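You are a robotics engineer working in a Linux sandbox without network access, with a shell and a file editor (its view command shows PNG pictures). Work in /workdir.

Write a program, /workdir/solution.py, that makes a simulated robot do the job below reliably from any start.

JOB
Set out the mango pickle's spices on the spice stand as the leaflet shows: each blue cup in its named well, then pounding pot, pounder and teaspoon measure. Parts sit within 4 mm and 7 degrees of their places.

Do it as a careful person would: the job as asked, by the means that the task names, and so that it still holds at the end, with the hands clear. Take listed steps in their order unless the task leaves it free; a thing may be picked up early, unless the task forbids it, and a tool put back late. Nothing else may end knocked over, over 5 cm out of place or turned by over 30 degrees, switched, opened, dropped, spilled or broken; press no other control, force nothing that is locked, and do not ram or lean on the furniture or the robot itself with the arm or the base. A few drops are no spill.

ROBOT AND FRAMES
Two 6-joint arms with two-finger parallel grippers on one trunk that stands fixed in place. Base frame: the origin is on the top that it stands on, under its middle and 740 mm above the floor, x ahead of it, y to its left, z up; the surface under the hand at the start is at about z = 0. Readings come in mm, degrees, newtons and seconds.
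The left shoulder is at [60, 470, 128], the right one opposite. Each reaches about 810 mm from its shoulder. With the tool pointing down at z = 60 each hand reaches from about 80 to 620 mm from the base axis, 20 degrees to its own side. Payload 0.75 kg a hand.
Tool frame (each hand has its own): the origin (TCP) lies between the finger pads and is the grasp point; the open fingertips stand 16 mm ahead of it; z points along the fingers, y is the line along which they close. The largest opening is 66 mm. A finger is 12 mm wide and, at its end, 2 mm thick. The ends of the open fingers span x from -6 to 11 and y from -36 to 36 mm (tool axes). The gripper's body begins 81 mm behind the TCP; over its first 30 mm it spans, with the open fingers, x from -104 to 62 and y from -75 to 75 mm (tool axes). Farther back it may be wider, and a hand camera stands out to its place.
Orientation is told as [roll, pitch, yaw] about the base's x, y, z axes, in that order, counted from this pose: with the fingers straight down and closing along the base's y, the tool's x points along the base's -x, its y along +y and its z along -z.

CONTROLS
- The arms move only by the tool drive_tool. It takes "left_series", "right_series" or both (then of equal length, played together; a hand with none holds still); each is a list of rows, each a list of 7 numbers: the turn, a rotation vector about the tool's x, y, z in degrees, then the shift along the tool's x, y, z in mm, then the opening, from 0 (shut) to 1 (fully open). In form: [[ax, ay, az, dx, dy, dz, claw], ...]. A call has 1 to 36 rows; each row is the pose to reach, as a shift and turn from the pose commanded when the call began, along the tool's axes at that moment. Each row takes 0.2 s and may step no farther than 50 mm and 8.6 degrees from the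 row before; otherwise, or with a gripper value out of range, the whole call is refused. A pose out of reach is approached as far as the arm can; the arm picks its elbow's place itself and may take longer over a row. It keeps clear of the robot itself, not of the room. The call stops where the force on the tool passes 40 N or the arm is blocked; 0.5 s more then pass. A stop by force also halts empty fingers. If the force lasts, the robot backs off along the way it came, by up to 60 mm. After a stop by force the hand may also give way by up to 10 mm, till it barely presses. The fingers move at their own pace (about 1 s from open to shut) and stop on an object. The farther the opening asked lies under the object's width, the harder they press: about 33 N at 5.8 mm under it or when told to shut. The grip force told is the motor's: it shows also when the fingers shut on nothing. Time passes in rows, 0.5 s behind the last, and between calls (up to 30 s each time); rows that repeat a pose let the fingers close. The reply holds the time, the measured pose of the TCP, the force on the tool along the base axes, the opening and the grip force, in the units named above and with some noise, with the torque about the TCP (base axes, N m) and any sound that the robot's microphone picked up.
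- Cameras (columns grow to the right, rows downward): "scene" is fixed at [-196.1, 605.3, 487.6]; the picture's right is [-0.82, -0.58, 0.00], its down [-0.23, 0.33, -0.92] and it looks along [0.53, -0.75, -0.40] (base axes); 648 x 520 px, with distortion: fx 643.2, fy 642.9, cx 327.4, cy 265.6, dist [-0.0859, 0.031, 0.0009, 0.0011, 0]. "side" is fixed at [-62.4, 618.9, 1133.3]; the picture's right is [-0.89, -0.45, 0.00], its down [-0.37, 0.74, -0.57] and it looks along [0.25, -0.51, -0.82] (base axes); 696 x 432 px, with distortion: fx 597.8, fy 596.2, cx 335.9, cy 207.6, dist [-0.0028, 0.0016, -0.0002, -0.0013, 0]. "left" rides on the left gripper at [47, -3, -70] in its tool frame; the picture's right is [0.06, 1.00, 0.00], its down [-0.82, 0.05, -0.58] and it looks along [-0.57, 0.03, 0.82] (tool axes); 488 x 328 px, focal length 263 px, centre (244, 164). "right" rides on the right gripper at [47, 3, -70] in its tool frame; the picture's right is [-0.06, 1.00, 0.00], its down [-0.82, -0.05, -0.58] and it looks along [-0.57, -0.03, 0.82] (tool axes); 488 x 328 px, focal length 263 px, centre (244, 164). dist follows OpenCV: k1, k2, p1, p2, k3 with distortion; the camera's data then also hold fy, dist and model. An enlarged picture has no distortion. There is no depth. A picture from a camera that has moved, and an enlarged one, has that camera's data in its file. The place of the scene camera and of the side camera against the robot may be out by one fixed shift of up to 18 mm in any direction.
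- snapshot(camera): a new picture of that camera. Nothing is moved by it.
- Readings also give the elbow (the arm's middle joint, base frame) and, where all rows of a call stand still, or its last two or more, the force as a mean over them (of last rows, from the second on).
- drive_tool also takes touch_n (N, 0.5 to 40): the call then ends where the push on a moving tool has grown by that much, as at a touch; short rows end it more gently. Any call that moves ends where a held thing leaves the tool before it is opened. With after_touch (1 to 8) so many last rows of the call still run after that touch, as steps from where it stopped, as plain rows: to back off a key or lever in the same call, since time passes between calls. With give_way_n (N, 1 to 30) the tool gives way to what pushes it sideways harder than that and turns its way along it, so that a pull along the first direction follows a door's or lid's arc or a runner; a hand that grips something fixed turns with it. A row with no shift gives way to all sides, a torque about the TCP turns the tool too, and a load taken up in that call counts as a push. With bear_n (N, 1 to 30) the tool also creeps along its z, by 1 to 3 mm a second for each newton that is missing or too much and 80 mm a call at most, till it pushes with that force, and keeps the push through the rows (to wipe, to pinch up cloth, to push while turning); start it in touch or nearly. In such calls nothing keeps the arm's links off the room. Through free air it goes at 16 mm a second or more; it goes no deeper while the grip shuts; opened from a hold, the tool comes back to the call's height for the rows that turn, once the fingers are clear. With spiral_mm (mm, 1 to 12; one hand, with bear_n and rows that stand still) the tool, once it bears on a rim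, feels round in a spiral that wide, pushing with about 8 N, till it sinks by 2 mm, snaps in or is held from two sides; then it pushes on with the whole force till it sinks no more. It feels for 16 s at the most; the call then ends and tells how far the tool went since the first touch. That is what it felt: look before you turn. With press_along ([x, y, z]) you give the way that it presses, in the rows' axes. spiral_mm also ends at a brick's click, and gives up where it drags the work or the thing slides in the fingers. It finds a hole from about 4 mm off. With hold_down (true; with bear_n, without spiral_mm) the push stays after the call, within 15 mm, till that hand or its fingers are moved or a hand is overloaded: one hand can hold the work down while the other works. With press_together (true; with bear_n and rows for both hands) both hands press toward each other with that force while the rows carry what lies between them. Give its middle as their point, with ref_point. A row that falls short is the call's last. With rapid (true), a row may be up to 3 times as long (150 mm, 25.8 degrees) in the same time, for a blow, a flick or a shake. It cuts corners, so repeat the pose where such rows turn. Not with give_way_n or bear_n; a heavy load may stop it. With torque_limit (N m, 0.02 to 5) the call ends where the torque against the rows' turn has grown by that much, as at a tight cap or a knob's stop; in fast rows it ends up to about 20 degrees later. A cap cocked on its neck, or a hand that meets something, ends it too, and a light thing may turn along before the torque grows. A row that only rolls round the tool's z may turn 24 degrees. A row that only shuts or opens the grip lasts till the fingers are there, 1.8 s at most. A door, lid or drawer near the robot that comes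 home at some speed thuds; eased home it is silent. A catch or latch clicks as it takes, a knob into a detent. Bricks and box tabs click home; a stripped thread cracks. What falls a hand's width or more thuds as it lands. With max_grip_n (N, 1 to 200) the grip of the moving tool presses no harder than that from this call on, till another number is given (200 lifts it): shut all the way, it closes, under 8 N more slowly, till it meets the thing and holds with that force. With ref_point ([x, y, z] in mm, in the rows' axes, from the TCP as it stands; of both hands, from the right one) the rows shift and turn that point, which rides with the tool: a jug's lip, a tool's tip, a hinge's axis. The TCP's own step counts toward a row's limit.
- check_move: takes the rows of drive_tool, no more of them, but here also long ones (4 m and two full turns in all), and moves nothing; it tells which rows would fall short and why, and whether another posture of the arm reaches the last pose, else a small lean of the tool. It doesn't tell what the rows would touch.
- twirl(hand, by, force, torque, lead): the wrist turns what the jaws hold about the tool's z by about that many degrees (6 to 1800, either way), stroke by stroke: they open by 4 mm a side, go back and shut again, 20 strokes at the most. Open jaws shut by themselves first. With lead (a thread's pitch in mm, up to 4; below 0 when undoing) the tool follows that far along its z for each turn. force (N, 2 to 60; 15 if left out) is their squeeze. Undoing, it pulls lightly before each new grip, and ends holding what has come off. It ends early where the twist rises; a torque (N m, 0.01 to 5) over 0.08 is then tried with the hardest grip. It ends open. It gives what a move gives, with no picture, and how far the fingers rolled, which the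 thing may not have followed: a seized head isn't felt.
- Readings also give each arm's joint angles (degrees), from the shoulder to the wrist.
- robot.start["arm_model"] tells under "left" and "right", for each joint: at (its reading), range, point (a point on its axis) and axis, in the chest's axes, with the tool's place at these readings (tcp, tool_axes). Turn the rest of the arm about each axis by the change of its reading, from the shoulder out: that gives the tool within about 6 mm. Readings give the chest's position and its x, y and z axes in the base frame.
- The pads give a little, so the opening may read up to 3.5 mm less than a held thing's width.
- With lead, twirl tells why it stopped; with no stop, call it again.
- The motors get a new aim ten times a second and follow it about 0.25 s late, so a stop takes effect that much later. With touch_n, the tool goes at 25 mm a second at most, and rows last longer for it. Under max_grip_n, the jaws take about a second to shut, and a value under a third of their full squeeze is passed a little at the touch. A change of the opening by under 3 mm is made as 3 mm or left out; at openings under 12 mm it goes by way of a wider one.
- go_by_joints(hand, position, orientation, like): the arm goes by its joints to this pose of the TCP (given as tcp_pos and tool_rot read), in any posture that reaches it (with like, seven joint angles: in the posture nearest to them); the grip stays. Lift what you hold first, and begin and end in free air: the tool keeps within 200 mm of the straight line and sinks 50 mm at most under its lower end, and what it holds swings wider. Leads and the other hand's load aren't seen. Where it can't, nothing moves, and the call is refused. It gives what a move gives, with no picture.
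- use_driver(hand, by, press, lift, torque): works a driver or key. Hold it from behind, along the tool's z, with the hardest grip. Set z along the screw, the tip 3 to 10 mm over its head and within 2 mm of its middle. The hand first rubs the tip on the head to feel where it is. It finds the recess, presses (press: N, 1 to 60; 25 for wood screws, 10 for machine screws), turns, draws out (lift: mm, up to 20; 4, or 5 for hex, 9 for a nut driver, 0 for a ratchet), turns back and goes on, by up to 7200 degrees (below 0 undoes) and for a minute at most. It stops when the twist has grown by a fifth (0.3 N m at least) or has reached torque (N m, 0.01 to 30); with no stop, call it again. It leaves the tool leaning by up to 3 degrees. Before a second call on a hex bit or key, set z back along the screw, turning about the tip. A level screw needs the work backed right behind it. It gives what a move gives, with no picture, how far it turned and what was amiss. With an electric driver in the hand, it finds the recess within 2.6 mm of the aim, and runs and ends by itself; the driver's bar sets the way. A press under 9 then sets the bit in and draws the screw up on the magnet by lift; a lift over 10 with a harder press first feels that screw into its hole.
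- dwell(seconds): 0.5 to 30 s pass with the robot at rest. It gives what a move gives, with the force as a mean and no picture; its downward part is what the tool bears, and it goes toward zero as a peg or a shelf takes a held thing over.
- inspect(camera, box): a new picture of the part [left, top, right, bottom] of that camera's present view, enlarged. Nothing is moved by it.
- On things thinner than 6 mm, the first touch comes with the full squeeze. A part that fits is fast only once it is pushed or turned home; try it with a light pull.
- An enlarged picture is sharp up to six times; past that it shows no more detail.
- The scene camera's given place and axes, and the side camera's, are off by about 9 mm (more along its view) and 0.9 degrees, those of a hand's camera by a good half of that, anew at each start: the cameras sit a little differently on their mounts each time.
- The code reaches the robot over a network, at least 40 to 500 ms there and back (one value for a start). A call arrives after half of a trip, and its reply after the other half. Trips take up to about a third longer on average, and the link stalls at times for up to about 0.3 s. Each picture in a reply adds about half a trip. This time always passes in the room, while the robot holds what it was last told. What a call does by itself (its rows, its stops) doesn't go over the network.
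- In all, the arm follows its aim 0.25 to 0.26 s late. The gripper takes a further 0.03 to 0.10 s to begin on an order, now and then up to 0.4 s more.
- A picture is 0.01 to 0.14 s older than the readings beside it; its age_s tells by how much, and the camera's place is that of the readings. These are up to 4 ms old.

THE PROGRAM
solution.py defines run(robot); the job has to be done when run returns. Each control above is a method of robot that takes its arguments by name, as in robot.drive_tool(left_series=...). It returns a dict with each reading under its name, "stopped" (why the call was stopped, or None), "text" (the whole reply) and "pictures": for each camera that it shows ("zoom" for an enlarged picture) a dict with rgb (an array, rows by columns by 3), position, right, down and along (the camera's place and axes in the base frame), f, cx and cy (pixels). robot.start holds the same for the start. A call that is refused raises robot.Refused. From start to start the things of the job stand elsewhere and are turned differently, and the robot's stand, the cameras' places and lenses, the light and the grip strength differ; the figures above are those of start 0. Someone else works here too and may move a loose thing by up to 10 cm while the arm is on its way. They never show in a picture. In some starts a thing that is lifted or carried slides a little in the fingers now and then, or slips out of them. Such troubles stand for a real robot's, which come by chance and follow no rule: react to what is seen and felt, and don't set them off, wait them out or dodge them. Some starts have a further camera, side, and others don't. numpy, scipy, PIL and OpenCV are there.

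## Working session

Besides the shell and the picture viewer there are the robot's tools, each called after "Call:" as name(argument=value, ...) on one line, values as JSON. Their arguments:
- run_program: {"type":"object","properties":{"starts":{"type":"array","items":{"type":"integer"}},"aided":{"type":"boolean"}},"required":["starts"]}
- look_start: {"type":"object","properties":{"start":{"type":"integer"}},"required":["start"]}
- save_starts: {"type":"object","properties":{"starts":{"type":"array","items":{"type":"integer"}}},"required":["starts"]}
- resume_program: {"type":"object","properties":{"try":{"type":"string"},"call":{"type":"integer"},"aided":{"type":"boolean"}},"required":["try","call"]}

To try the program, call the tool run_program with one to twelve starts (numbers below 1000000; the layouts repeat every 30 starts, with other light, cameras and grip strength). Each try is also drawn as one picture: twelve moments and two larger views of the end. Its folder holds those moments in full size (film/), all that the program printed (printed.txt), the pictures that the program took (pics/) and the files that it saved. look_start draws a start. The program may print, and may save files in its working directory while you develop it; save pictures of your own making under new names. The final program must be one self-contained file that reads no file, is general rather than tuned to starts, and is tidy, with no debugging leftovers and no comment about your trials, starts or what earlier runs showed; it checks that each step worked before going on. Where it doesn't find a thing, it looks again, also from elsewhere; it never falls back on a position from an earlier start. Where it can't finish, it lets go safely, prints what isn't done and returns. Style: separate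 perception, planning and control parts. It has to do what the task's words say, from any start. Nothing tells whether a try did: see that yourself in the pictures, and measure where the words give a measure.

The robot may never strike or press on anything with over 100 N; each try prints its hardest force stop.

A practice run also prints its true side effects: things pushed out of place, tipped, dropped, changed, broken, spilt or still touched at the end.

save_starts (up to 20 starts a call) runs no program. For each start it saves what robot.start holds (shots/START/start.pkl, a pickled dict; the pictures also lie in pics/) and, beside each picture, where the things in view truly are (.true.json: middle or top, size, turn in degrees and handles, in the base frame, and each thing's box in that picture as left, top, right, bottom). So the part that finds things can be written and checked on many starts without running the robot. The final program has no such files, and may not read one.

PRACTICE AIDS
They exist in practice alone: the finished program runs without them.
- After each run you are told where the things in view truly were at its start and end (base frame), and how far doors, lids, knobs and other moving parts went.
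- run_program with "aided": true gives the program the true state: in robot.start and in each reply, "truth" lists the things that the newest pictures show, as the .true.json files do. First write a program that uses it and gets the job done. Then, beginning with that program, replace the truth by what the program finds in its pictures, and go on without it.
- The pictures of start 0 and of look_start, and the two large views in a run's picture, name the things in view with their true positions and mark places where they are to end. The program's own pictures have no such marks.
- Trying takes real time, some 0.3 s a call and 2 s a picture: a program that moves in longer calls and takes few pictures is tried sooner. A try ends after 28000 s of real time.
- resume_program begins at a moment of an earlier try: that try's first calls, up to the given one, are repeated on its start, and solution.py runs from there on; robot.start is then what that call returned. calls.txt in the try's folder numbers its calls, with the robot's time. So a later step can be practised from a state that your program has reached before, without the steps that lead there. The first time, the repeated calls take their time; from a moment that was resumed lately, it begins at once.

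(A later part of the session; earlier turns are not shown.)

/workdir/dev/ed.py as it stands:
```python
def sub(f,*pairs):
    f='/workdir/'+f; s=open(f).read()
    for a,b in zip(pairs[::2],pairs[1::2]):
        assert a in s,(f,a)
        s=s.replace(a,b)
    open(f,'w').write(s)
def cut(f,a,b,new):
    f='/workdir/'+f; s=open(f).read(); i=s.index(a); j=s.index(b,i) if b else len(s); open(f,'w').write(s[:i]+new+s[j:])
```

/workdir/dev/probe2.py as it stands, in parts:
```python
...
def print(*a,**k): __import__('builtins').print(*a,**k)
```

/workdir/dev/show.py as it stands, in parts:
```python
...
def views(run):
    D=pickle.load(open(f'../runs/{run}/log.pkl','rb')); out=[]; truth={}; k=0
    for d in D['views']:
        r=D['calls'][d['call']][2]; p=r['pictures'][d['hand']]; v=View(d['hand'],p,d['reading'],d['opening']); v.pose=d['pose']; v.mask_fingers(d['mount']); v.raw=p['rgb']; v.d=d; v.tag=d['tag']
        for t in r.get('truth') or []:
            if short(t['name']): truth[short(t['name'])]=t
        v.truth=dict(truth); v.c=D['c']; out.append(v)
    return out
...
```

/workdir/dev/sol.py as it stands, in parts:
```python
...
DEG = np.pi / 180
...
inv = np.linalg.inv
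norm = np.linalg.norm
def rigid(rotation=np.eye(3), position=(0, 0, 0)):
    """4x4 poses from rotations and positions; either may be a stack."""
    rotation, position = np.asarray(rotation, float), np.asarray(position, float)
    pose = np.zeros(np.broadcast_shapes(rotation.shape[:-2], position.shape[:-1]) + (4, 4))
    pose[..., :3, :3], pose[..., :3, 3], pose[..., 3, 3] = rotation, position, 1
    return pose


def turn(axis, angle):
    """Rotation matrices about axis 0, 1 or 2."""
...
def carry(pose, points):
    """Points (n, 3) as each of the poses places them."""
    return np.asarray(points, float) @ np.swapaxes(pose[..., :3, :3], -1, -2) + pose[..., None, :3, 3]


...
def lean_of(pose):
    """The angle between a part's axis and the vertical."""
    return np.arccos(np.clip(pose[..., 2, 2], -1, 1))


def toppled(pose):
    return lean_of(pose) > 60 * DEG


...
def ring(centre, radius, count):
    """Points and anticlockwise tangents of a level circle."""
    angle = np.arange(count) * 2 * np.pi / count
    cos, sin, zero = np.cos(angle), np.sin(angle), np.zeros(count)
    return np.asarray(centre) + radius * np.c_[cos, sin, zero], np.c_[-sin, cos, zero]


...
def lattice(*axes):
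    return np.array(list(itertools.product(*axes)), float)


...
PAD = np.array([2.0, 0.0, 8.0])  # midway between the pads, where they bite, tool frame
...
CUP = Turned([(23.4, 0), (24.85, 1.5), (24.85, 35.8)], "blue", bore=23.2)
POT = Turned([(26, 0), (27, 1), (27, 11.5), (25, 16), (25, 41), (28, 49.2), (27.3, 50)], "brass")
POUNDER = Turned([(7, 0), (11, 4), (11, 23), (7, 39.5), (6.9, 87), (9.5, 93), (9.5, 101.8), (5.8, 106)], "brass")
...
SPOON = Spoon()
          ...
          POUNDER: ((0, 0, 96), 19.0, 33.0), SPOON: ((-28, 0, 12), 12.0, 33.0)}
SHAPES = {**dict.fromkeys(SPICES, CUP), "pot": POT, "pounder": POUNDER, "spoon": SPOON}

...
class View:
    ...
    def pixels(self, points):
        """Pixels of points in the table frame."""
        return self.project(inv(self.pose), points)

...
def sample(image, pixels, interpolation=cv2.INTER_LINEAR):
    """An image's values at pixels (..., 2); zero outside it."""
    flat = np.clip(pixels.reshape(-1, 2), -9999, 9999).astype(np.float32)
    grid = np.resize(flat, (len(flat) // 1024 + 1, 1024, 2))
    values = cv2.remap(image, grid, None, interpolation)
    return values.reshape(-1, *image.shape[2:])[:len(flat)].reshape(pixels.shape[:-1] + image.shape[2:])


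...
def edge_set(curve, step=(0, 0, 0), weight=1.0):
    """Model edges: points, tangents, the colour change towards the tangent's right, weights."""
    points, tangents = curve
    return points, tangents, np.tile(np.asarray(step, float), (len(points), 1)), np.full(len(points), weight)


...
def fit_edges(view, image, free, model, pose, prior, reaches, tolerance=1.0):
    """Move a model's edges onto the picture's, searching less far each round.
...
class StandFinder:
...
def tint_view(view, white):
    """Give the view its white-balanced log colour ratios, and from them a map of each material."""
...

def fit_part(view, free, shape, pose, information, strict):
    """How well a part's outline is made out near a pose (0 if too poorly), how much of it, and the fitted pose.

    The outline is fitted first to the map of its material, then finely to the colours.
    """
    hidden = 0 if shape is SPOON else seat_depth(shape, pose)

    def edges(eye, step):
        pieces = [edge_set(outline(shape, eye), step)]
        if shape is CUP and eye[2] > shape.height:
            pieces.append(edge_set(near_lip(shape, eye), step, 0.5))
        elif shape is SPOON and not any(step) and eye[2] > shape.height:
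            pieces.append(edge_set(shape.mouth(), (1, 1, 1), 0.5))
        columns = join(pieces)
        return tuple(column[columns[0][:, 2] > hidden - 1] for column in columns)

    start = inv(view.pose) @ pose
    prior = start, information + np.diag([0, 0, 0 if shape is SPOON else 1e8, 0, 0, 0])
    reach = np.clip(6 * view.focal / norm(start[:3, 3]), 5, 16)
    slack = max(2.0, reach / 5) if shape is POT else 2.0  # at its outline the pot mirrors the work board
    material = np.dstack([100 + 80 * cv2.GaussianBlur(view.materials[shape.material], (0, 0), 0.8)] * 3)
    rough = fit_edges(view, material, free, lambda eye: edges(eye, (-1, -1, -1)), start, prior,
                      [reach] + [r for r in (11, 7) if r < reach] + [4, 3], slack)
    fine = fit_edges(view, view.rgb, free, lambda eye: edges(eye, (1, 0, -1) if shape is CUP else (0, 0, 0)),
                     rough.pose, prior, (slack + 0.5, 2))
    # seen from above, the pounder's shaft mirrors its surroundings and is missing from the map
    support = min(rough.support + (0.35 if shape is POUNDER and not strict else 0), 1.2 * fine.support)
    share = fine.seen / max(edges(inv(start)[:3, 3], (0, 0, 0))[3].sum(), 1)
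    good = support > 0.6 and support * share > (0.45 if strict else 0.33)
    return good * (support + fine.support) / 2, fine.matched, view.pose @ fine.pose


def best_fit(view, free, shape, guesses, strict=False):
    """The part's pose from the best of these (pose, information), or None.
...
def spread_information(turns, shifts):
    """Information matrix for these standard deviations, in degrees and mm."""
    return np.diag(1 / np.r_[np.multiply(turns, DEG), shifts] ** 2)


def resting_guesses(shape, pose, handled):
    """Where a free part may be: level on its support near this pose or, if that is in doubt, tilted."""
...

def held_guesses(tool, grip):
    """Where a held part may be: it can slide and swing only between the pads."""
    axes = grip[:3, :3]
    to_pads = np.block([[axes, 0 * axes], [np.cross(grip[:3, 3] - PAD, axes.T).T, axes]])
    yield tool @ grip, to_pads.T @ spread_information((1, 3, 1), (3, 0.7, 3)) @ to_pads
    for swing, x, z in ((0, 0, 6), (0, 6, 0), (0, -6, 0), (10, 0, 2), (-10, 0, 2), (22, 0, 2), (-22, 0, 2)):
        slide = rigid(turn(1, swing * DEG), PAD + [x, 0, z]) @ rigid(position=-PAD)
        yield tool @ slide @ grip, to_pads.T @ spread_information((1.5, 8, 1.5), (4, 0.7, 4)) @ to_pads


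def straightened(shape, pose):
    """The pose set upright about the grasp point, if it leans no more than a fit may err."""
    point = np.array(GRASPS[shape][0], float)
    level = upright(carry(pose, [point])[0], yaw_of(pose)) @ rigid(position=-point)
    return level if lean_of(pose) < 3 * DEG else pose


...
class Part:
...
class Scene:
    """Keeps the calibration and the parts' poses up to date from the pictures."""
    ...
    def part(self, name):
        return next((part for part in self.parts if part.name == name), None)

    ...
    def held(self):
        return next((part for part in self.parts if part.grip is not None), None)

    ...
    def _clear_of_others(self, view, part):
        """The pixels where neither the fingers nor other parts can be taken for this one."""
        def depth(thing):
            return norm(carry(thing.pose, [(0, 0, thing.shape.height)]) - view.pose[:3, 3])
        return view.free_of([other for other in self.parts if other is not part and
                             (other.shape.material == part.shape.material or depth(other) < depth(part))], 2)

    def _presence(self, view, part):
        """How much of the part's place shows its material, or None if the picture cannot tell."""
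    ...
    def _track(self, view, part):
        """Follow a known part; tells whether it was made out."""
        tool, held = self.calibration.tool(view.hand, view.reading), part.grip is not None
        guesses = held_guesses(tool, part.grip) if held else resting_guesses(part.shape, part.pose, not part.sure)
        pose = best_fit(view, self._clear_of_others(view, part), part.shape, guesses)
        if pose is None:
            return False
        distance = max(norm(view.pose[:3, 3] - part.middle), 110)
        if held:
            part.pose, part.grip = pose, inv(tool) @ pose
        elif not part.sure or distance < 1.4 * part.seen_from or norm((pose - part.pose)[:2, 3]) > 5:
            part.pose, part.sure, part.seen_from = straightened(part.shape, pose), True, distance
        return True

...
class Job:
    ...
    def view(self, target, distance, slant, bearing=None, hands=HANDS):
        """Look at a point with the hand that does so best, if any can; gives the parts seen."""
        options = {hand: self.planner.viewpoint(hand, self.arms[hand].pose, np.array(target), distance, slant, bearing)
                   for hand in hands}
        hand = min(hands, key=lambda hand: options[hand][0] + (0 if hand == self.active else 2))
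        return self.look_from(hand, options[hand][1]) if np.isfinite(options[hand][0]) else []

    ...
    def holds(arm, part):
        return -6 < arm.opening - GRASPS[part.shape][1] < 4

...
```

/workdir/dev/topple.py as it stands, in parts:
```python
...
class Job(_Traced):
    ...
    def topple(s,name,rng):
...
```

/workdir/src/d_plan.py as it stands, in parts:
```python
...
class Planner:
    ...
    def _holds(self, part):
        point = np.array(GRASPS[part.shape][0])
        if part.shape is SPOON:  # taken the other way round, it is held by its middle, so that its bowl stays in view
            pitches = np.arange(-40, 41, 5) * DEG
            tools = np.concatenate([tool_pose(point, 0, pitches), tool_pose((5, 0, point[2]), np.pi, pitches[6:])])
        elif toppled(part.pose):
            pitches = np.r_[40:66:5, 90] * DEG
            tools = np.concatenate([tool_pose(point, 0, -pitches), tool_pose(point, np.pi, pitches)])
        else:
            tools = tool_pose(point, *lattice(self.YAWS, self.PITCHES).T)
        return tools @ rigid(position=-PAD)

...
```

```bash
cd /workdir
cat > dev/brief.sh <<'EOF'
#!/bin/bash
# brief.sh run from-marker: short form of a traced log
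sed -n "/$2/,\$p" /workdir/runs/$1/log.txt | grep -v -E "calibrate|prepare|find_stand|read_label|look_at_ends| pick  " | sed -e 's/reg [0-9]*\/[0-9.]* //' -e 's/ lab [0-9.]*//' -e 's/ c[0-9]* / /' -e 's/  */ /g' | cut -c1-130 | head -${3:-70}
EOF
chmod +x dev/brief.sh; for r in 519 576; do echo "### $r"; dev/brief.sh 031_start$r "== chilli" 52; done
```

```text
### 519
== chilli
 18 r locate n8 w65.7 - [-66.8 -253.6 8.0] yaw 152.0 lean 0.0 | err [18.2 -20.6 -7.1] z 0.0 yaw 148 tilt 90
 19 r locate n8 w65.7 S [-71.1 -244.1 32.2] yaw 148.0 lean 89.7 | err [-1.3 -1.7 -0.7] z 0.0 yaw 148 tilt 90
 23 r hover n8 w65.7 S [-70.8 -242.0 34.1] yaw 148.0 lean 90.5 | err [-1.0 0.5 0.9] z 0.0 yaw 148 tilt 90
 pick right chilli tool [148.0 35.5 0.0]
 held 49.1 17.1
 put [-70.8 32.7 48.0] tool [147.9 -35.0 0.0]
 26 r align n8 w49.1 S [-70.5 28.5 60.1] yaw 148.5 lean 21.6 pad [-1.2 0.4 -0.5] | err [-1.1 0.8 0.8] z 47.0 yaw 173 tilt 21
 27 r align n8 w49.1 S [-71.1 32.9 51.9] yaw 148.1 lean 20.2 pad [-1.4 0.5 -0.3] | err [-1.3 0.2 -0.3] z 41.0 yaw 173 tilt 20
 28 r lower n8 w49.1 S [-70.2 34.4 48.0] yaw 147.8 lean 20.0 pad [-1.3 0.4 -0.4] | err [-1.4 0.6 -0.1] z 37.0 yaw 173 tilt 20
 29 r let_go n8 w60.2 S [-71.6 35.1 39.3] yaw 147.8 lean 0.0 | err [-0.6 0.1 -0.8] z 40.0 yaw 172 tilt 0
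 31 r hover n8 w65.9 S [-71.2 35.0 39.2] yaw 171.5 lean 0.0 | err [-0.2 -0.0 -0.9] z 40.0 yaw 172 tilt 0
 pick right chilli tool [11.5 10.0 0.0]
 held 49.1 15.9
 put [39.3 64.2 30.0] tool [-160.0 10.0 0.0]
 34 r align n8 w49.1 S [40.0 67.5 55.3] yaw -0.0 lean 0.7 pad [1.0 -0.1 -1.6] | err [-0.1 0.4 -0.8] z 56.0 yaw 1 tilt 0
 35 r align n8 w49.1 S [39.5 63.9 43.9] yaw -0.0 lean 0.0 pad [1.0 -0.1 -1.6] | err [-0.5 -0.1 -0.2] z 44.0 yaw 1 tilt 1
 36 r lower n8 w49.1 S [39.5 64.4 36.8] yaw -0.3 lean 1.6 pad [0.7 -0.1 -1.2] | err [-0.0 0.5 -1.3] z 38.0 yaw 0 tilt 1
 37 r lower n8 w49.1 S [40.2 64.1 29.6] yaw -0.2 lean 0.3 pad [0.6 -0.1 -1.1] | err [0.3 0.2 -0.5] z 30.0 yaw 0 tilt 1
 38 r let_go n8 w60.2 S [40.6 63.9 29.3] yaw -0.2 lean 0.0 | err [0.6 -0.1 -0.8] z 30.0 yaw 0 tilt 0
== topple pot
 topple pot 8.982790090910717 [-8.8 -310.3 45.4]
 40 r hover n8 w65.9 S [17.8 -296.7 6.8] yaw -0.0 lean 0.0 | err [-1.2 0.3 -1.2] z 8.0 yaw 12 tilt 0
 pick right pot tool [-110.0 30.0 0.0]
 held 50.4 29.0
 43 r topple n8 w50.4 S [-13.4 -309.9 45.9] yaw 100.9 lean 73.4 pad [-1.4 0.2 -2.0] | err [-0.8 0.5 1.0] z 7.0 yaw 111 tilt 71
Setback: toppled.
== pot
 44 r locate n8 w65.9 S [-18.5 -301.0 34.5] yaw 138.5 lean 88.3 | err [-1.2 0.6 -0.7] z -4.0 yaw 137 tilt 89
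 48 r hover n8 w65.9 S [-18.1 -301.0 34.6] yaw 138.5 lean 88.3 | err [-0.8 0.5 -0.7] z -4.0 yaw 137 tilt 89
 pick right pot tool [-41.5 1.7 0.0]
 held 49.6 28.5
 put [-64.7 -314.8 36.0] tool [-52.4 0.0 0.0]
 51 r align n8 w49.6 S [-69.0 -309.1 47.1] yaw 127.7 lean 89.8 pad [7.2 -0.0 -0.0] | err [-1.2 0.7 0.2] z 8.0 yaw 128 tilt 90
 52 r align n8 w49.6 S [-64.9 -315.3 39.9] yaw 127.5 lean 89.9 pad [7.2 -0.0 -0.1] | err [-1.2 0.5 -0.0] z 1.0 yaw 128 tilt 90
 53 r lower n8 w49.6 S [-65.7 -315.8 35.7] yaw 127.4 lean 90.0 pad [7.2 -0.0 -0.1] | err [-0.8 1.1 -0.3] z -3.0 yaw 128 tilt 90
 54 r let_go n8 w65.5 S [-65.2 -316.4 33.8] yaw 127.2 lean 88.3 | err [-0.3 0.5 -0.5] z -4.0 yaw 125 tilt 89
 58 r hover n8 w65.5 S [-64.9 -315.4 33.8] yaw 127.3 lean 88.3 | err [-0.1 1.5 -0.4] z -4.0 yaw 125 tilt 89
 pick right pot tool [127.3 33.3 -0.0]
 held 52.6 28.8
 put [-70.9 29.1 48.9] tool [126.8 -35.0 0.0]
 61 r align n8 w52.1 S [-91.4 56.4 63.7] yaw 126.9 lean 29.0 pad [-4.6 0.2 1.5] | err [0.8 -0.3 0.6] z 44.0 yaw 75 tilt 29
 62 r align n8 w52.1 S [-71.2 27.7 51.9] yaw 126.7 lean 20.2 pad [-4.5 0.1 1.4] | err [-0.2 0.7 0.4] z 38.0 yaw 73 tilt 20
 63 r lower n8 w52.1 S [-71.9 29.4 49.2] yaw 126.6 lean 19.7 pad [-4.5 0.1 1.4] | err [0.1 0.2 0.7] z 35.0 yaw 72 tilt 20
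 64 r let_go n8 w65.1 S [-72.2 28.1 39.2] yaw 126.6 lean 0.0 | err [-0.2 0.1 -0.8] z 40.0 yaw 70 tilt 0
 65 r hover n8 w65.1 S [-71.9 28.2 41.4] yaw 126.6 lean 0.0 | err [0.1 0.2 1.4] z 40.0 yaw 70 tilt 0
 pick right pot tool [26.6 0.0 0.0]
 held 52.5 28.7
 put [-32.0 0.0 30.0] tool [26.6 0.0 0.0]
 68 r align n8 w52.5 S [-29.7 -1.3 49.9] yaw 126.5 lean 0.2 pad [-0.4 -0.0 -0.6] | err [0.2 -0.2 0.9] z 49.0 yaw 70 tilt 0
 69 r align n8 w52.5 S [-32.0 -0.5 43.7] yaw 126.6 lean 0.4 pad [-0.4 -0.0 -0.6] | err [-0.1 -0.4 0.7] z 43.0 yaw 70 tilt 0
 70 r lower n8 w52.5 S [-33.0 -0.3 36.4] yaw 126.7 lean 0.4 pad [-0.5 -0.0 -0.5] | err [-0.1 -0.4 0.4] z 35.0 yaw 70 tilt 0
### 576
== chilli
 17 r locate n8 w65.6 - [18.8 -279.8 8.0] yaw -58.0 lean 0.0 | err [-14.2 26.2 -7.1] z 4.0 yaw -62 tilt 90
 18 r locate n8 w65.6 S [25.2 -293.5 32.5] yaw -63.4 lean 91.6 | err [0.3 -3.5 -1.0] z 4.0 yaw -62 tilt 90
 22 r hover n8 w65.6 - [24.2 -291.6 33.7] yaw -62.0 lean 90.1 | err [-0.4 -1.4 0.7] z 4.0 yaw -62 tilt 90
 pick right chilli tool [118.0 -35.1 -0.0]
 held 48.6 16.9
 put [-81.2 39.2 48.0] tool [148.0 35.0 0.0]
 25 r align n8 w48.6 S [-82.6 40.8 64.9] yaw -32.0 lean 20.3 pad [0.3 0.1 1.0] | err [-0.3 0.5 -0.3] z 55.0 yaw -22 tilt 21
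 26 r align n8 w48.6 S [-80.0 38.7 51.6] yaw -31.5 lean 19.9 pad [0.3 0.1 0.9] | err [-0.8 0.6 -0.5] z 42.0 yaw -22 tilt 20
 27 r lower n8 w48.6 S [-80.5 39.3 48.3] yaw -32.3 lean 19.5 pad [0.1 0.0 1.2] | err [-0.6 -0.1 -0.8] z 39.0 yaw -23 tilt 21
 28 r let_go n8 w59.6 S [-79.1 36.5 39.4] yaw -32.3 lean 0.0 | err [-0.1 0.5 -0.7] z 40.0 yaw -22 tilt 0
 30 r hover n8 w65.6 S [-78.9 36.6 39.3] yaw -22.5 lean 0.0 | err [0.1 0.6 -0.8] z 40.0 yaw -22 tilt 0
 pick right chilli tool [37.5 -10.0 0.0]
 held 48.7 16.7
 put [39.3 64.2 30.0] tool [60.0 -10.0 0.0]
 33 r align n8 w48.7 S [41.0 65.1 52.8] yaw 0.1 lean 0.7 pad [-0.9 -0.1 -0.8] | err [0.9 -0.0 0.7] z 52.0 yaw 2 tilt 0
 34 r align n8 w48.7 S [39.1 64.9 43.9] yaw -0.4 lean 0.3 pad [-0.9 -0.1 -0.9] | err [0.1 -0.1 0.8] z 43.0 yaw 1 tilt 1
 35 r lower n8 w48.7 S [39.8 65.0 37.1] yaw 0.2 lean 0.2 pad [-0.7 -0.0 -1.1] | err [-0.2 0.1 -0.0] z 36.0 yaw 2 tilt 1
 36 r lower n8 w48.7 S [39.7 65.9 30.5] yaw 0.1 lean 0.2 pad [-0.8 -0.0 -1.0] | err [0.7 0.8 -0.6] z 30.0 yaw 2 tilt 0
 37 r let_go n8 w59.8 S [39.8 65.8 29.5] yaw 0.5 lean 0.0 | err [0.8 0.8 -0.6] z 30.0 yaw 2 tilt 0
== topple pot
 topple pot 8.753607095811747 [-6.4 -206.9 45.4]
 38 r hover n8 w65.8 S [23.1 -232.1 10.8] yaw -0.0 lean 0.0 | err [0.1 -4.1 2.8] z 8.0 yaw 178 tilt 0
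 pick right pot tool [80.0 -30.0 0.0]
 held 50.8 22.1
 41 r topple n8 w50.8 S [-11.0 -207.4 41.7] yaw 88.2 lean 70.6 pad [-0.6 0.0 -0.2] | err [-2.4 -0.6 0.0] z 12.0 yaw -98 tilt 71
Setback: toppled.
== pot
 42 r locate n8 w65.8 - [-9.5 -207.0 8.0] yaw 88.2 lean 0.0 | err [23.5 -25.0 -3.0] z -2.0 yaw -35 tilt 89
 43 r locate n8 w65.8 S [-13.1 -196.0 35.2] yaw 148.5 lean 90.5 | err [-1.4 -0.9 -1.0] z -2.0 yaw -35 tilt 89
 47 r hover n8 w65.8 S [-13.1 -195.6 35.4] yaw 147.6 lean 89.3 | err [-1.2 -0.2 -0.3] z -2.0 yaw -35 tilt 89
 pick right pot tool [147.6 -0.7 -0.0]
 held 53.3 21.5
 put [42.1 -314.9 36.0] tool [127.1 0.0 0.0]
 50 r align n8 w52.0 - [42.7 -314.7 45.7] yaw 126.8 lean 89.9 pad [0.0 0.0 0.0] | err [10.7 -16.6 12.8] z 8.0 yaw -117 tilt 0
Setback: the right hand stopped short.
 put [25.6 -320.0 36.0] tool [86.8 0.0 0.0]
 51 r align n8 w51.2 - [20.1 -318.2 44.9] yaw 86.5 lean 90.1 pad [0.0 0.0 0.0] | err [-0.4 -21.2 10.9] z 7.0 yaw -158 tilt 2
 52 r align n8 w51.0 - [22.7 -321.4 37.8] yaw 86.8 lean 90.3 pad [0.0 0.0 0.0] | err [0.1 -20.5 1.6] z 11.0 yaw -157 tilt 0
 53 r lower n8 w51.0 - [25.6 -321.0 34.3] yaw 86.9 lean 90.1 pad [0.0 0.0 0.0] | err [-0.1 -21.0 1.2] z 8.0 yaw -157 tilt 0
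 54 r let_go n8 w65.0 S [28.2 -278.1 9.1] yaw -0.0 lean 0.0 | err [1.2 -3.1 1.1] z 8.0 yaw -157 tilt 0
 55 r locate n8 w65.0 S [27.8 -279.6 10.5] yaw 0.0 lean 0.0 | err [0.8 -4.6 2.5] z 8.0 yaw -157 tilt 0
 56 r hover n8 w65.0 S [28.6 -279.0 10.2] yaw -0.0 lean 0.0 | err [1.6 -4.0 2.2] z 8.0 yaw -157 tilt 0
 pick right pot tool [50.0 0.0 0.0]
 held 52.6 22.0
 put [-32.0 0.0 30.0] tool [50.0 0.0 0.0]
 59 r align n8 w52.6 S [-34.1 -0.5 52.5] yaw 0.1 lean 0.2 pad [0.3 -0.1 -0.2] | err [-0.1 -0.6 0.5] z 51.0 yaw -157 tilt 0
 60 r align n8 w52.6 S [-32.7 0.2 44.4] yaw -0.1 lean 0.2 pad [0.3 -0.1 -0.2] | err [0.4 -0.9 1.4] z 43.0 yaw -157 tilt 0
 61 r lower n8 w52.6 S [-31.7 -0.5 35.3] yaw -0.1 lean 0.2 pad [0.3 -0.1 -0.3] | err [0.3 -0.5 1.3] z 34.0 yaw -157 tilt 0
 62 r lower n8 w52.7 S [-31.6 -0.5 30.9] yaw -0.1 lean 0.5 pad [0.2 -0.1 -0.1] | err [0.3 -0.6 0.9] z 30.0 yaw -157 tilt 0
 63 r let_go n8 w64.7 S [-31.9 -0.7 31.3] yaw -0.1 lean 0.0 | err [0.1 -0.7 1.3] z 30.0 yaw -157 tilt 0
== topple pounder
```

```bash
cd /workdir/dev && python show.py 031_start573 52,53,56 610 && cp ../view/a.jpg ../view/b.jpg && python show.py 031_start528 55,56,57,63,64,65 610 && python -c "
import cv2,numpy as np
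cv2.imwrite('../view/a.jpg',np.vstack([cv2.imread('../view/b.jpg'),cv2.imread('../view/a.jpg')]))"
```

```text
(no output)
```

View /workdir/view/a.jpg

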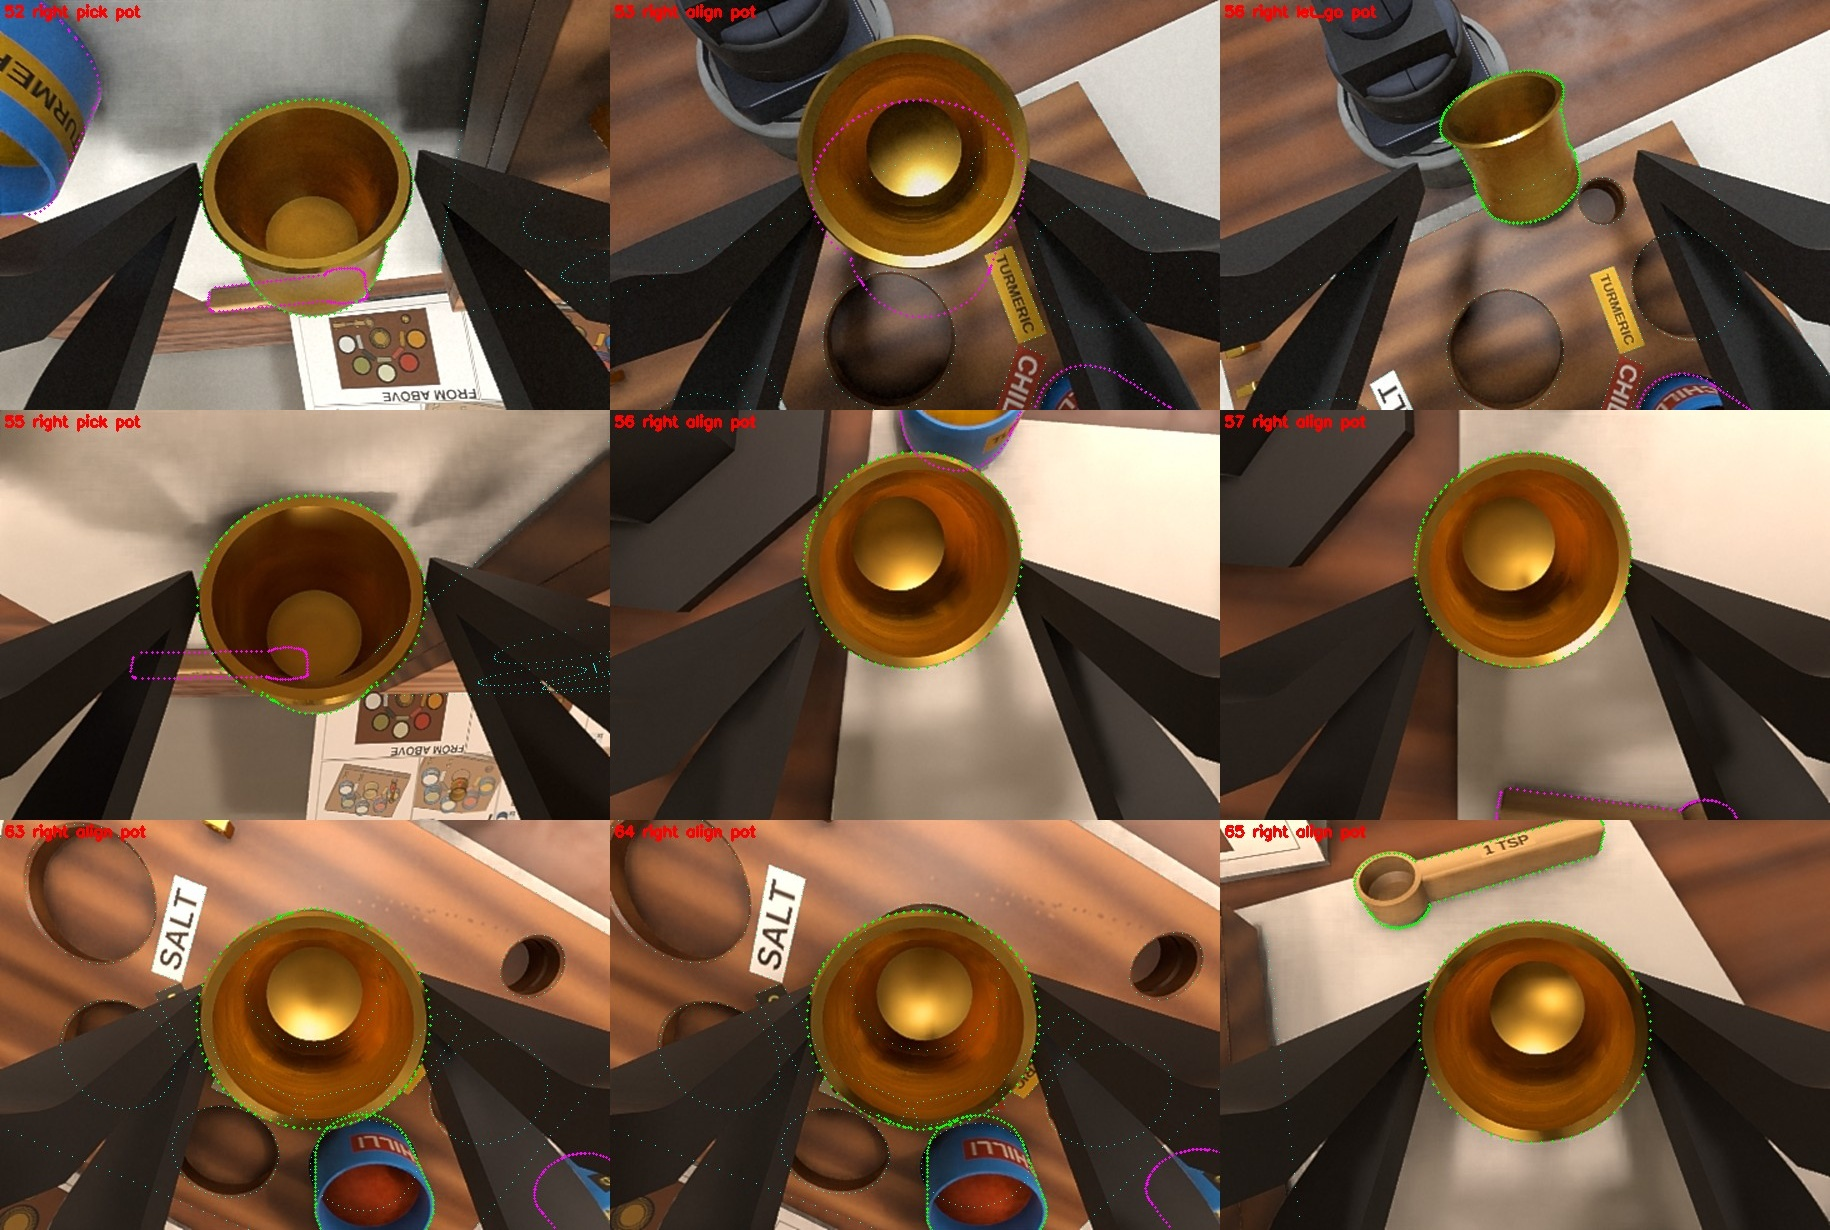

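```bash
cd /workdir && dev/brief.sh 031_start576 "== topple pounder" 34; echo; dev/brief.sh 031_start519 "== topple pounder" 12; cat runs/02[145]_*/log.txt 2>/dev/null | awk '/^==/{n=$2} /left the tool|slid too far/{c[n]++} END{for(k in c) print k,c[k]}'
```

```text
== topple pounder
 topple pounder 5.805146969322008 [2.5 280.2 27.5]
 64 l hover n8 w43.0 - [40.6 285.9 6.9] yaw -0.0 lean 0.0 | err [1.6 0.9 -1.1] z 8.0 yaw 0 tilt 0
 pick left pounder tool [-80.0 -30.0 0.0]
 held 18.4 21.5
 67 l topple n8 w18.4 S [-7.5 271.6 11.0] yaw -55.8 lean 49.7 pad [-0.0 0.1 3.9] | err [0.5 0.6 -3.7] z 5.0 yaw -54 tilt 49
Setback: toppled.
== pounder
 68 l locate n8 w66.0 - [-7.9 272.0 8.0] yaw -55.8 lean 0.0 | err [31.1 39.0 20.0] z 5.0 yaw -60 tilt 63
 69 l locate n8 w66.0 - [-7.9 272.0 8.0] yaw -55.8 lean 0.0 | err [31.1 39.0 20.0] z 5.0 yaw -60 tilt 63
 70 l locate n7 w66.0 
 71 l search n7 w66.0 
 72 l search n7 w66.0 
 73 l search n7 w66.0 
 74 l search n7 w66.0 
 75 r search n7 w64.7 
 76 r search n7 w64.7 
 77 l search n7 w66.0 
 78 r search n7 w64.7 
 79 r search n7 w64.7 
 80 l search n8 w66.0 S [-11.7 274.3 19.9] yaw -102.2 lean 89.5 | err [16.1 -10.5 -20.6] z 5.0 yaw -60 tilt 63
Setback: it is no longer where it was.
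 82 l search n8 w66.0 S [-5.3 271.0 20.8] yaw -133.8 lean 71.9 | err [-1.1 1.6 -3.7] z 5.0 yaw -60 tilt 63
 86 l hover n8 w43.0 S [-7.9 270.1 15.7] yaw -131.2 lean 65.2 | err [0.3 0.1 -3.1] z 5.0 yaw -60 tilt 63
 pick left pounder tool [-132.7 25.1 -3.5]
Setback: it is not seen between the fingers.
 89 l locate n8 w66.0 S [-8.1 270.4 17.8] yaw -129.9 lean 64.5 | err [0.4 0.5 -0.4] z 5.0 yaw -60 tilt 63
 93 l hover n8 w43.0 S [-8.7 269.7 15.5] yaw -130.0 lean 62.8 | err [0.2 0.4 -1.3] z 5.0 yaw -60 tilt 63
 pick left pounder tool [49.8 -22.8 0.5]
Setback: it is not seen between the fingers.
 96 l locate n8 w66.0 S [-7.1 271.3 15.1] yaw -129.0 lean 65.1 | err [2.0 0.7 -3.6] z 5.0 yaw -60 tilt 63
100 r hover n8 w42.7 S [-8.6 269.6 17.0] yaw -131.3 lean 63.7 | err [0.0 -0.0 -0.6] z 5.0 yaw -60 tilt 63
 pick right pounder tool [-132.8 23.6 -3.7]
 held 18.4 22.0

== topple pounder
 topple pounder 5.9803443223689055 [8.2 274.5 27.5]
 73 l hover n8 w43.0 - [40.4 284.8 8.0] yaw -0.0 lean 0.0 | err [0.4 -0.2 -0.0] z 8.0 yaw 0 tilt 0
 pick left pounder tool [-60.0 -30.0 0.0]
 held 18.3 28.9
 76 l topple n8 w18.3 S [3.3 272.4 15.6] yaw -93.6 lean 52.8 pad [2.5 0.3 2.9] | err [2.8 2.5 -4.4] z 11.0 yaw -97 tilt 57
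Setback: toppled.
== pounder
 77 l locate n8 w65.9 S [6.5 262.0 18.4] yaw -130.3 lean 90.3 | err [1.2 0.6 0.1] z 5.0 yaw -130 tilt 91
Setback: no hand can take it to its place.
 81 l locate n8 w65.9 S [6.2 261.5 18.9] yaw -130.2 lean 90.8 | err [1.0 0.0 0.2] z 5.0 yaw -130 tilt 91
Setback: no hand can take it to its place.
mustard 6
pot 2
hing 2
turmeric 6
spoon 4
salt 6
chilli 2
```

```bash
cd /workdir/dev && cat > dbg.py <<'EOF'
from show import *
import os
# the pot's inner floor: try radius and height against the pictures' edges
S=[]
for run in sorted(os.listdir('../runs')):
    if not run.startswith(('025','031')): continue
    for i,v in enumerate(views(run)):
        for n,p,g,seen in v.d['after']:
            if n=='pot' and seen and g is None and lean_of(p)<.01:
                e=(inv(p)@v.pose)[:3,3]
                if e[2]<230 and norm(e[:2])<.45*e[2]: S.append((v,p,e))
print(len(S))
best=[]
for r in np.arange(14,22,.5):
    for z in np.arange(2,20,1.):
        sc=[]
        for v,p,e in S:
            pts,_=ring((0,0,z),r,48); k=(50-z)/(e[2]-z); vis=norm((pts+(e-pts)*k)[:,:2],axis=1)<23
            a,b=(sample(v.rgb,v.pixels(carry(p,ring((0,0,z),r+d,48)[0])))[vis].sum(1) for d in(-.6,.6))
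            if vis.sum()>8: sc.append(np.log((a+20)/(b+20)).mean())
        best.append((np.mean(sc),r,z,np.percentile(sc,10)))
print(np.array(sorted(best)[-6:]))
EOF
python dbg.py
```

```text
90
[[ 0.3  18.    8.    0.1 ]
 [ 0.3  16.5  12.    0.13]
 [ 0.33 17.   10.    0.15]
 [ 0.33 17.5  10.    0.13]
 [ 0.34 17.5   9.    0.14]
 [ 0.34 17.   11.    0.15]]
```

```bash
cd /workdir && sed -n '/^100 c/,$p' runs/031_start576/log.txt | grep -v look_at_ends | sed -e 's/reg [0-9]*\/[0-9.]* //' -e 's/  */ /g' | cut -c1-175 | head -32
```

```text
100 c379 r hover n8 w42.7 S [-8.6 269.6 17.0] yaw -131.3 lean 63.7 | err [0.0 -0.0 -0.6] z 5.0 yaw -60 tilt 63
 pick right pounder tool [-132.8 23.6 -3.7]
101 c382 r pick n8 w42.7 S [-8.7 269.5 14.1] yaw -131.3 lean 61.7 | err [0.7 0.5 -1.8] z 5.0 yaw -60 tilt 63
102 c389 r pick n8 w42.7 S [-6.4 270.4 21.6] yaw -130.1 lean 67.6 | err [1.1 -0.2 0.8] z 5.0 yaw -60 tilt 63
 held 18.4 22.0
 put [-78.0 78.0 18.0] tool [139.3 -40.0 0.0]
103 c399 r align n8 w18.4 - [-75.4 75.6 50.0] yaw 139.5 lean 0.6 pad [-0.0 0.0 0.0] | err [18.1 -14.0 -7.0] z 59.0 yaw -141 tilt 33
104 c404 r align n8 w18.4 - [-77.5 77.8 43.7] yaw 139.4 lean 0.2 pad [-0.0 0.0 0.0] | err [17.4 -14.2 -7.3] z 53.0 yaw -141 tilt 34
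105 c406 r lower n8 w18.4 - [-77.4 78.6 37.2] yaw 139.3 lean 0.3 pad [-0.0 0.0 0.0] | err [17.4 -14.6 -6.8] z 46.0 yaw -141 tilt 34
106 c408 r lower n8 w18.4 - [-77.3 78.8 19.0] yaw 139.1 lean 0.2 pad [-0.0 0.0 0.0] | err [17.6 -14.3 -7.0] z 28.0 yaw -142 tilt 34
107 c411 r let_go n8 w29.4 - [-77.3 78.8 19.0] yaw 139.1 lean 0.2 | err [189.6 364.7 61.0] z -6.0 yaw 1 tilt 91
108 c414 r locate n7 w66.0 
109 c416 r search n7 w66.0 
110 c419 l search n7 w66.0 
111 c422 l search n7 w66.0 
112 c424 l search n7 w66.0 
113 c427 r search n8 w66.0 S [-321.3 -284.2 9.2] yaw -1.8 lean 91.3 | err [-1.3 0.1 -3.0] z -6.0 yaw 1 tilt 91
Setback: no hand can take it to its place.
117 c440 r locate n8 w66.0 S [-324.5 -286.1 12.7] yaw -0.1 lean 90.5 | err [-4.5 0.9 1.2] z -6.0 yaw 1 tilt 91
Setback: no hand can take it to its place.
121 c453 r locate n8 w66.0 S [-324.3 -286.3 13.3] yaw -0.3 lean 90.4 | err [-4.3 0.4 1.9] z -6.0 yaw 1 tilt 91
Setback: no hand can take it to its place.
125 c466 r locate n8 w66.0 S [-323.3 -286.6 11.5] yaw -0.1 lean 90.2 | err [-3.3 0.3 0.3] z -6.0 yaw 1 tilt 91
Setback: no hand can take it to its place.
129 c479 r locate n8 w66.0 S [-323.5 -286.7 12.3] yaw -0.2 lean 90.2 | err [-3.5 0.1 1.0] z -6.0 yaw 1 tilt 91
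Setback: no hand can take it to its place.
133 c492 r locate n8 w66.0 S [-323.5 -286.6 12.6] yaw -0.3 lean 90.6 | err [-3.5 0.1 1.0] z -6.0 yaw 1 tilt 91
Setback: no hand can take it to its place.
137 c505 r locate n8 w66.0 S [-323.7 -286.8 12.0] yaw -0.1 lean 90.5 | err [-3.7 0.2 0.5] z -6.0 yaw 1 tilt 91
Setback: the pounder could not be brought to its place.
Not in place: turmeric, hing, mustard, salt, pounder, spoon.
```

```bash
cd /workdir && echo "held looks / unseen:"; cat runs/02[145]_*/log.txt 2>/dev/null | grep -E " (align|lower) " | awk '{k=$4" "$9; c[k]++} END{for(k in c) print k,c[k]}'; grep -E " (align|lower) .* w[0-9.]+ - " runs/02[145]_*/log.txt | cut -c1-150 | head -20
cd dev && cp sol.py sol_old.py && python - <<'EOF'
from ed import *
sub('src/a_model.py',
"""    return lean_of(pose) > 60 * DEG""","""    return lean_of(pose) > 45 * DEG""",
"""SHAPES = {""","""# A toppled part is held near its centre of mass, lest it swing; the pounder a little high, to clear the board.
LYING_GRASP = {CUP: (0, 0, 25.5), POT: (0, 0, 24), POUNDER: (-3, 0, 55)}
SHAPES = {""")
sub('src/c2_parts.py',
"""def fit_part(view,""",'''def pot_floor(eye):
    """What shows of the edge of the pot's inner floor, with the darker wall to its right."""
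    points, tangents = ring((0, 0, 10), 17.2, 60)
    at_neck = points + (eye - points) * 31 / max(eye[2] - 10, 1)
    visible = norm(at_neck[:, :2], axis=1) < 19.5
    return points[visible], tangents[visible]


def fit_part(view,''',
"""    def edges(eye, step):
""","""    def edges(eye, step, floor_step):
""",
"""        elif shape is SPOON and not any(step)""","""        elif shape is POT:
            pieces.append(edge_set(pot_floor(eye), floor_step, 0.7))
        elif shape is SPOON and not any(step)""")
cut('src/c2_parts.py',"    material = np.dstack([100","    # seen from above, the pounder","""    material = 100 + 80 * cv2.GaussianBlur(view.materials[shape.material], (0, 0), 0.8)
    rough = fit_edges(view, np.dstack([material] * 3 + [view.rgb[..., 1]]), free,
                      lambda eye: edges(eye, (-1, -1, -1, 0), (0, 0, 0, -1)), start, prior,
                      [reach] + [r for r in (11, 7) if r < reach] + [4, 3], slack)
    colours = (1, 0, -1) if shape is CUP else (0, 0, 0), (-1, -1, 0)
    fine = fit_edges(view, view.rgb, free, lambda eye: edges(eye, *colours), rough.pose, prior, (slack + 0.5, 2))
""")
sub('src/c2_parts.py',"edges(inv(start)[:3, 3], (0, 0, 0))[3]","edges(inv(start)[:3, 3], *colours)[3]")
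cut('src/c2_parts.py',"def held_guesses","def straightened",'''def held_guesses(tool, grip, far):
    """Where a held part may be, near its last grip or swung far: it can slide and swing only between the pads."""
    axes = grip[:3, :3]
    to_pads = np.block([[axes, 0 * axes], [np.cross(grip[:3, 3] - PAD, axes.T).T, axes]])
    if far:
        slides = lattice((30, -30, 40, -40, 50, -50, 62, -62, 75, -75, 88, -88), (0,), (2,))
    else:
        slides = (0, 0, 6), (0, 6, 0), (0, -6, 0), (10, 0, 2), (-10, 0, 2), (22, 0, 2), (-22, 0, 2)
        yield tool @ grip, to_pads.T @ spread_information((1, 3, 1), (3, 0.7, 3)) @ to_pads
    for swing, x, z in slides:
        slide = rigid(turn(1, swing * DEG), PAD + [x, 0, z]) @ rigid(position=-PAD)
        yield tool @ slide @ grip, to_pads.T @ spread_information((1.5, 8, 1.5), (4, 0.7, 4)) @ to_pads


''')
sub('src/c3_scene.py',
"""        guesses = held_guesses(tool, part.grip) if held else resting_guesses(part.shape, part.pose, not part.sure)
        pose = best_fit(view, self._clear_of_others(view, part), part.shape, guesses)
""","""        free = self._clear_of_others(view, part)
        pose = best_fit(view, free, part.shape, held_guesses(tool, part.grip, False) if held
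                        else resting_guesses(part.shape, part.pose, not part.sure))
        if pose is None and held:
            pose = best_fit(view, free, part.shape, held_guesses(tool, part.grip, True))
""")
sub('src/d_plan.py',
"""            pitches = np.r_[40:66:5, 90] * DEG
""","""            point, pitches = LYING_GRASP[part.shape], np.r_[40:66:5, 90] * DEG
""")
sub('src/f_job.py',"return -6 < arm.opening","return -7 < arm.opening")
EOF
cd .. && python build.py dev/rec.py dev/trace.py dev/topple.py && cd dev && cat > dbg.py <<'EOF'
from show import *
import sol,sol_old,os
rows=[]
for run in sorted(os.listdir('../runs')):
    if not run.startswith(('025','030','031')): continue
    for i,v in enumerate(views(run)):
        B=[(p,g) for n,p,g in v.d['before'] if n=='pot']; A=[(p,g,s) for n,p,g,s in v.d['after'] if n=='pot']
        if not A or not B or not(A[0][2] or B[0][1] is not None): continue
        tint_view(v,v.d['white']); sc=Scene(None); sc.parts=[Part(SHAPES[n],p,n) for n,p,g,s in v.d['after']]; free=sc._clear_of_others(v,sc.part('pot'))
        p,g=B[0]; out=[]
        for M in (sol_old,sol):
            if g is None: r=M.best_fit(v,free,M.POT,M.resting_guesses(M.POT,A[0][0],False)); s=M.fit_part(v,free,M.POT,*next(M.resting_guesses(M.POT,A[0][0],False)),False)[0]
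            else:
                a=(v.d['tool'],g)+((False,) if M is sol else ()); r=M.best_fit(v,free,M.POT,M.held_guesses(*a)); s=M.fit_part(v,free,M.POT,*next(M.held_guesses(*a)),False)[0]
                if r is None and M is sol: r=M.best_fit(v,free,M.POT,M.held_guesses(v.d['tool'],g,True))
            t=v.truth.get('pot')
            out+=[s,np.nan if r is None else lean_of(r)/DEG,np.nan if r is None or not t else norm(carry(r,[(0,0,25)])[0]-t['centre']+np.r_[v.c,0])]
        rows.append(out+[g is not None])
        if not abs(out[1]-out[4])<2: print(run,i,v.tag,np.array(out),t and t['tilt'])
rows=np.array(rows)
for h in (0,1): print(h,(rows[:,-1]==h).sum(),'\n',np.nanpercentile(rows[rows[:,-1]==h],[5,50,90],axis=0))
EOF
python dbg.py
```

```text
held looks / unseen:
align S 683
align - 1
lower S 634
lower - 4
runs/024_start365/log.txt: 87 c296 l lower      reg 28/0.77 n8 w18.4 - [-76.9 77.8 16.9] yaw 0.2 lean 0.1 pad [0.1 -0.3 -0.1]
runs/024_start385/log.txt: 94 c301 l align      reg 21/0.79 n8 w18.4 - [-79.5 77.7 53.1] yaw -40.3 lean 0.3 pad [0.0 -0.0 0.0]
runs/025_start442/log.txt: 99 c310 r lower      reg 29/0.86 n8 w11.2 - [-78.1 -67.1 40.5] yaw 89.9 lean 0.4 pad [-1.5 0.0 -2.2]
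runs/025_start448/log.txt:120 c384 l lower      reg 0/0.00 n8 w18.3 - [39.4 285.5 22.2] yaw -0.0 lean 0.2 pad [0.6 0.0 1.1]
runs/025_start448/log.txt:121 c386 l lower      reg 0/0.00 n8 w18.3 - [40.4 284.9 9.0] yaw 0.1 lean 0.2 pad [0.6 0.0 1.1]
025_start442 102 locate [ 0. nan nan  0. nan nan] None
025_start442 104 locate [0.    nan  nan 0.86 1.18  nan] None
025_start447 113 locate [ 0. nan nan  0. nan nan] None
030_start528 34 topple [ 0.     nan   nan  0.   13.48  0.54] 15
030_start528 35 locate [0.74 3.92 6.46 0.68 0.12 5.87] 0
031_start519 43 topple [ 0.96 73.39  1.38  0.96 70.57  0.97] 71
031_start528 56 align [ 0.    7.22  9.2   0.   25.38  1.39] 25
031_start528 63 align [0.82 5.75 2.8  0.92 2.97 1.41] 3
031_start528 64 align [ 0.8  40.23  9.64  0.72  2.82  0.55] 3
031_start528 65 align [ 0.8   1.17  9.71  0.64 33.16  1.91] 34
031_start528 66 align [ 0.95  4.37  7.08  0.63 27.27  1.75] 28
031_start528 67 align [ 0.97  1.31  8.65  0.67 27.45  1.76] 28
031_start528 68 lower [ 0.     nan   nan  0.   26.49  4.36] 25
031_start528 69 let_go [ 0.   56.63 16.15  0.     nan   nan] 0
031_start573 53 align [ 0.     nan   nan  0.   22.79  2.59] 23
031_start573 54 align [ 0.     nan   nan  0.   23.06  1.85] 23
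031_start573 55 lower [ 0.     nan   nan  0.   22.8   2.33] 23
031_start576 50 align [0.    nan  nan 0.   0.25 1.75] 0
031_start576 51 align [0.    nan  nan 0.   2.08 2.17] 2
031_start576 52 align [ 0. nan nan  0. nan nan] 0
031_start576 53 lower [ 0. nan nan  0. nan nan] 0
0 337 
 [[ 0.68  0.09  0.78  0.67  0.12  0.71  0.  ]
 [ 0.91  0.43  1.73  0.9   0.45  1.65  0.  ]
 [ 0.98 87.64  3.64  0.96 87.73  3.46  0.  ]]
1 85 
 [[ 0.    0.05  0.6   0.    0.08  0.58  1.  ]
 [ 0.93  0.27  1.42  0.87  0.31  1.41  1.  ]
 [ 0.97 41.78  9.19  0.95 38.78  3.35  1.  ]]
```

```bash
cd /workdir/dev && python - <<'EOF'
from ed import *
sub('src/c2_parts.py',"floor_step, 0.7)","floor_step, 0.5)")
EOF
cd .. && python build.py dev/rec.py dev/trace.py dev/topple.py && cd dev && cat > dbg.py <<'EOF'
from show import *
import os,collections
R=collections.defaultdict(list)
for run in sorted(os.listdir('../runs')):
    if not run.startswith(('024','025','031_start576','031_start528')): continue
    try: V=views(run)
    except Exception as e: print(run,e); continue
    for i,v in enumerate(V):
        if v.tag!='align': continue
        tint_view(v,v.d['white']); sc=Scene(None); sc.parts=[Part(SHAPES[n],p,n,grip=g) for n,p,g,s in v.d['after']]; p=sc.held(); pr=sc._presence(v,p)
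        seen=[s for n,_,g,s in v.d['after'] if g is not None][0]; g=[g for n,_,g in v.d['before'] if g is not None][0]
        free=sc._clear_of_others(v,p); s=fit_part(v,free,p.shape,*next(held_guesses(v.d['tool'],g,False)),False)[0]
        if seen and run<'03': R['cup' if p.shape is CUP else p.name].append((np.nan if pr is None else pr,s))
        elif not seen:
            r=best_fit(v,free,p.shape,held_guesses(v.d['tool'],g,False))
            if r is None: r=best_fit(v,free,p.shape,held_guesses(v.d['tool'],g,True))
            print(run,i,p.name,pr,None if r is None else lean_of(r)/DEG)
for k,x in R.items(): x=np.array(x); print(k,len(x),np.isnan(x[:,0]).sum(),np.nanpercentile(x,[0,5,50],axis=0).T.ravel())
EOF
python dbg.py
```

```text
024_start385 94 pounder 0.43340465 None
031_start576 50 pot 0.606766 0.24305637675788888
031_start576 51 pot 0.6029764 2.065856955222856
031_start576 52 pot 0.6055357 None
031_start576 103 pounder 0.513922 None
031_start576 104 pounder 0.47197205 34.881577830238164
cup 344 108 [0.85 0.97 1.   0.   0.81 0.93]
pot 48 0 [0.98 0.98 1.   0.83 0.86 0.9 ]
pounder 58 0 [0.41 0.44 0.6  0.68 0.73 0.82]
spoon 52 0 [0.94 0.98 1.   0.59 0.68 0.77]
```

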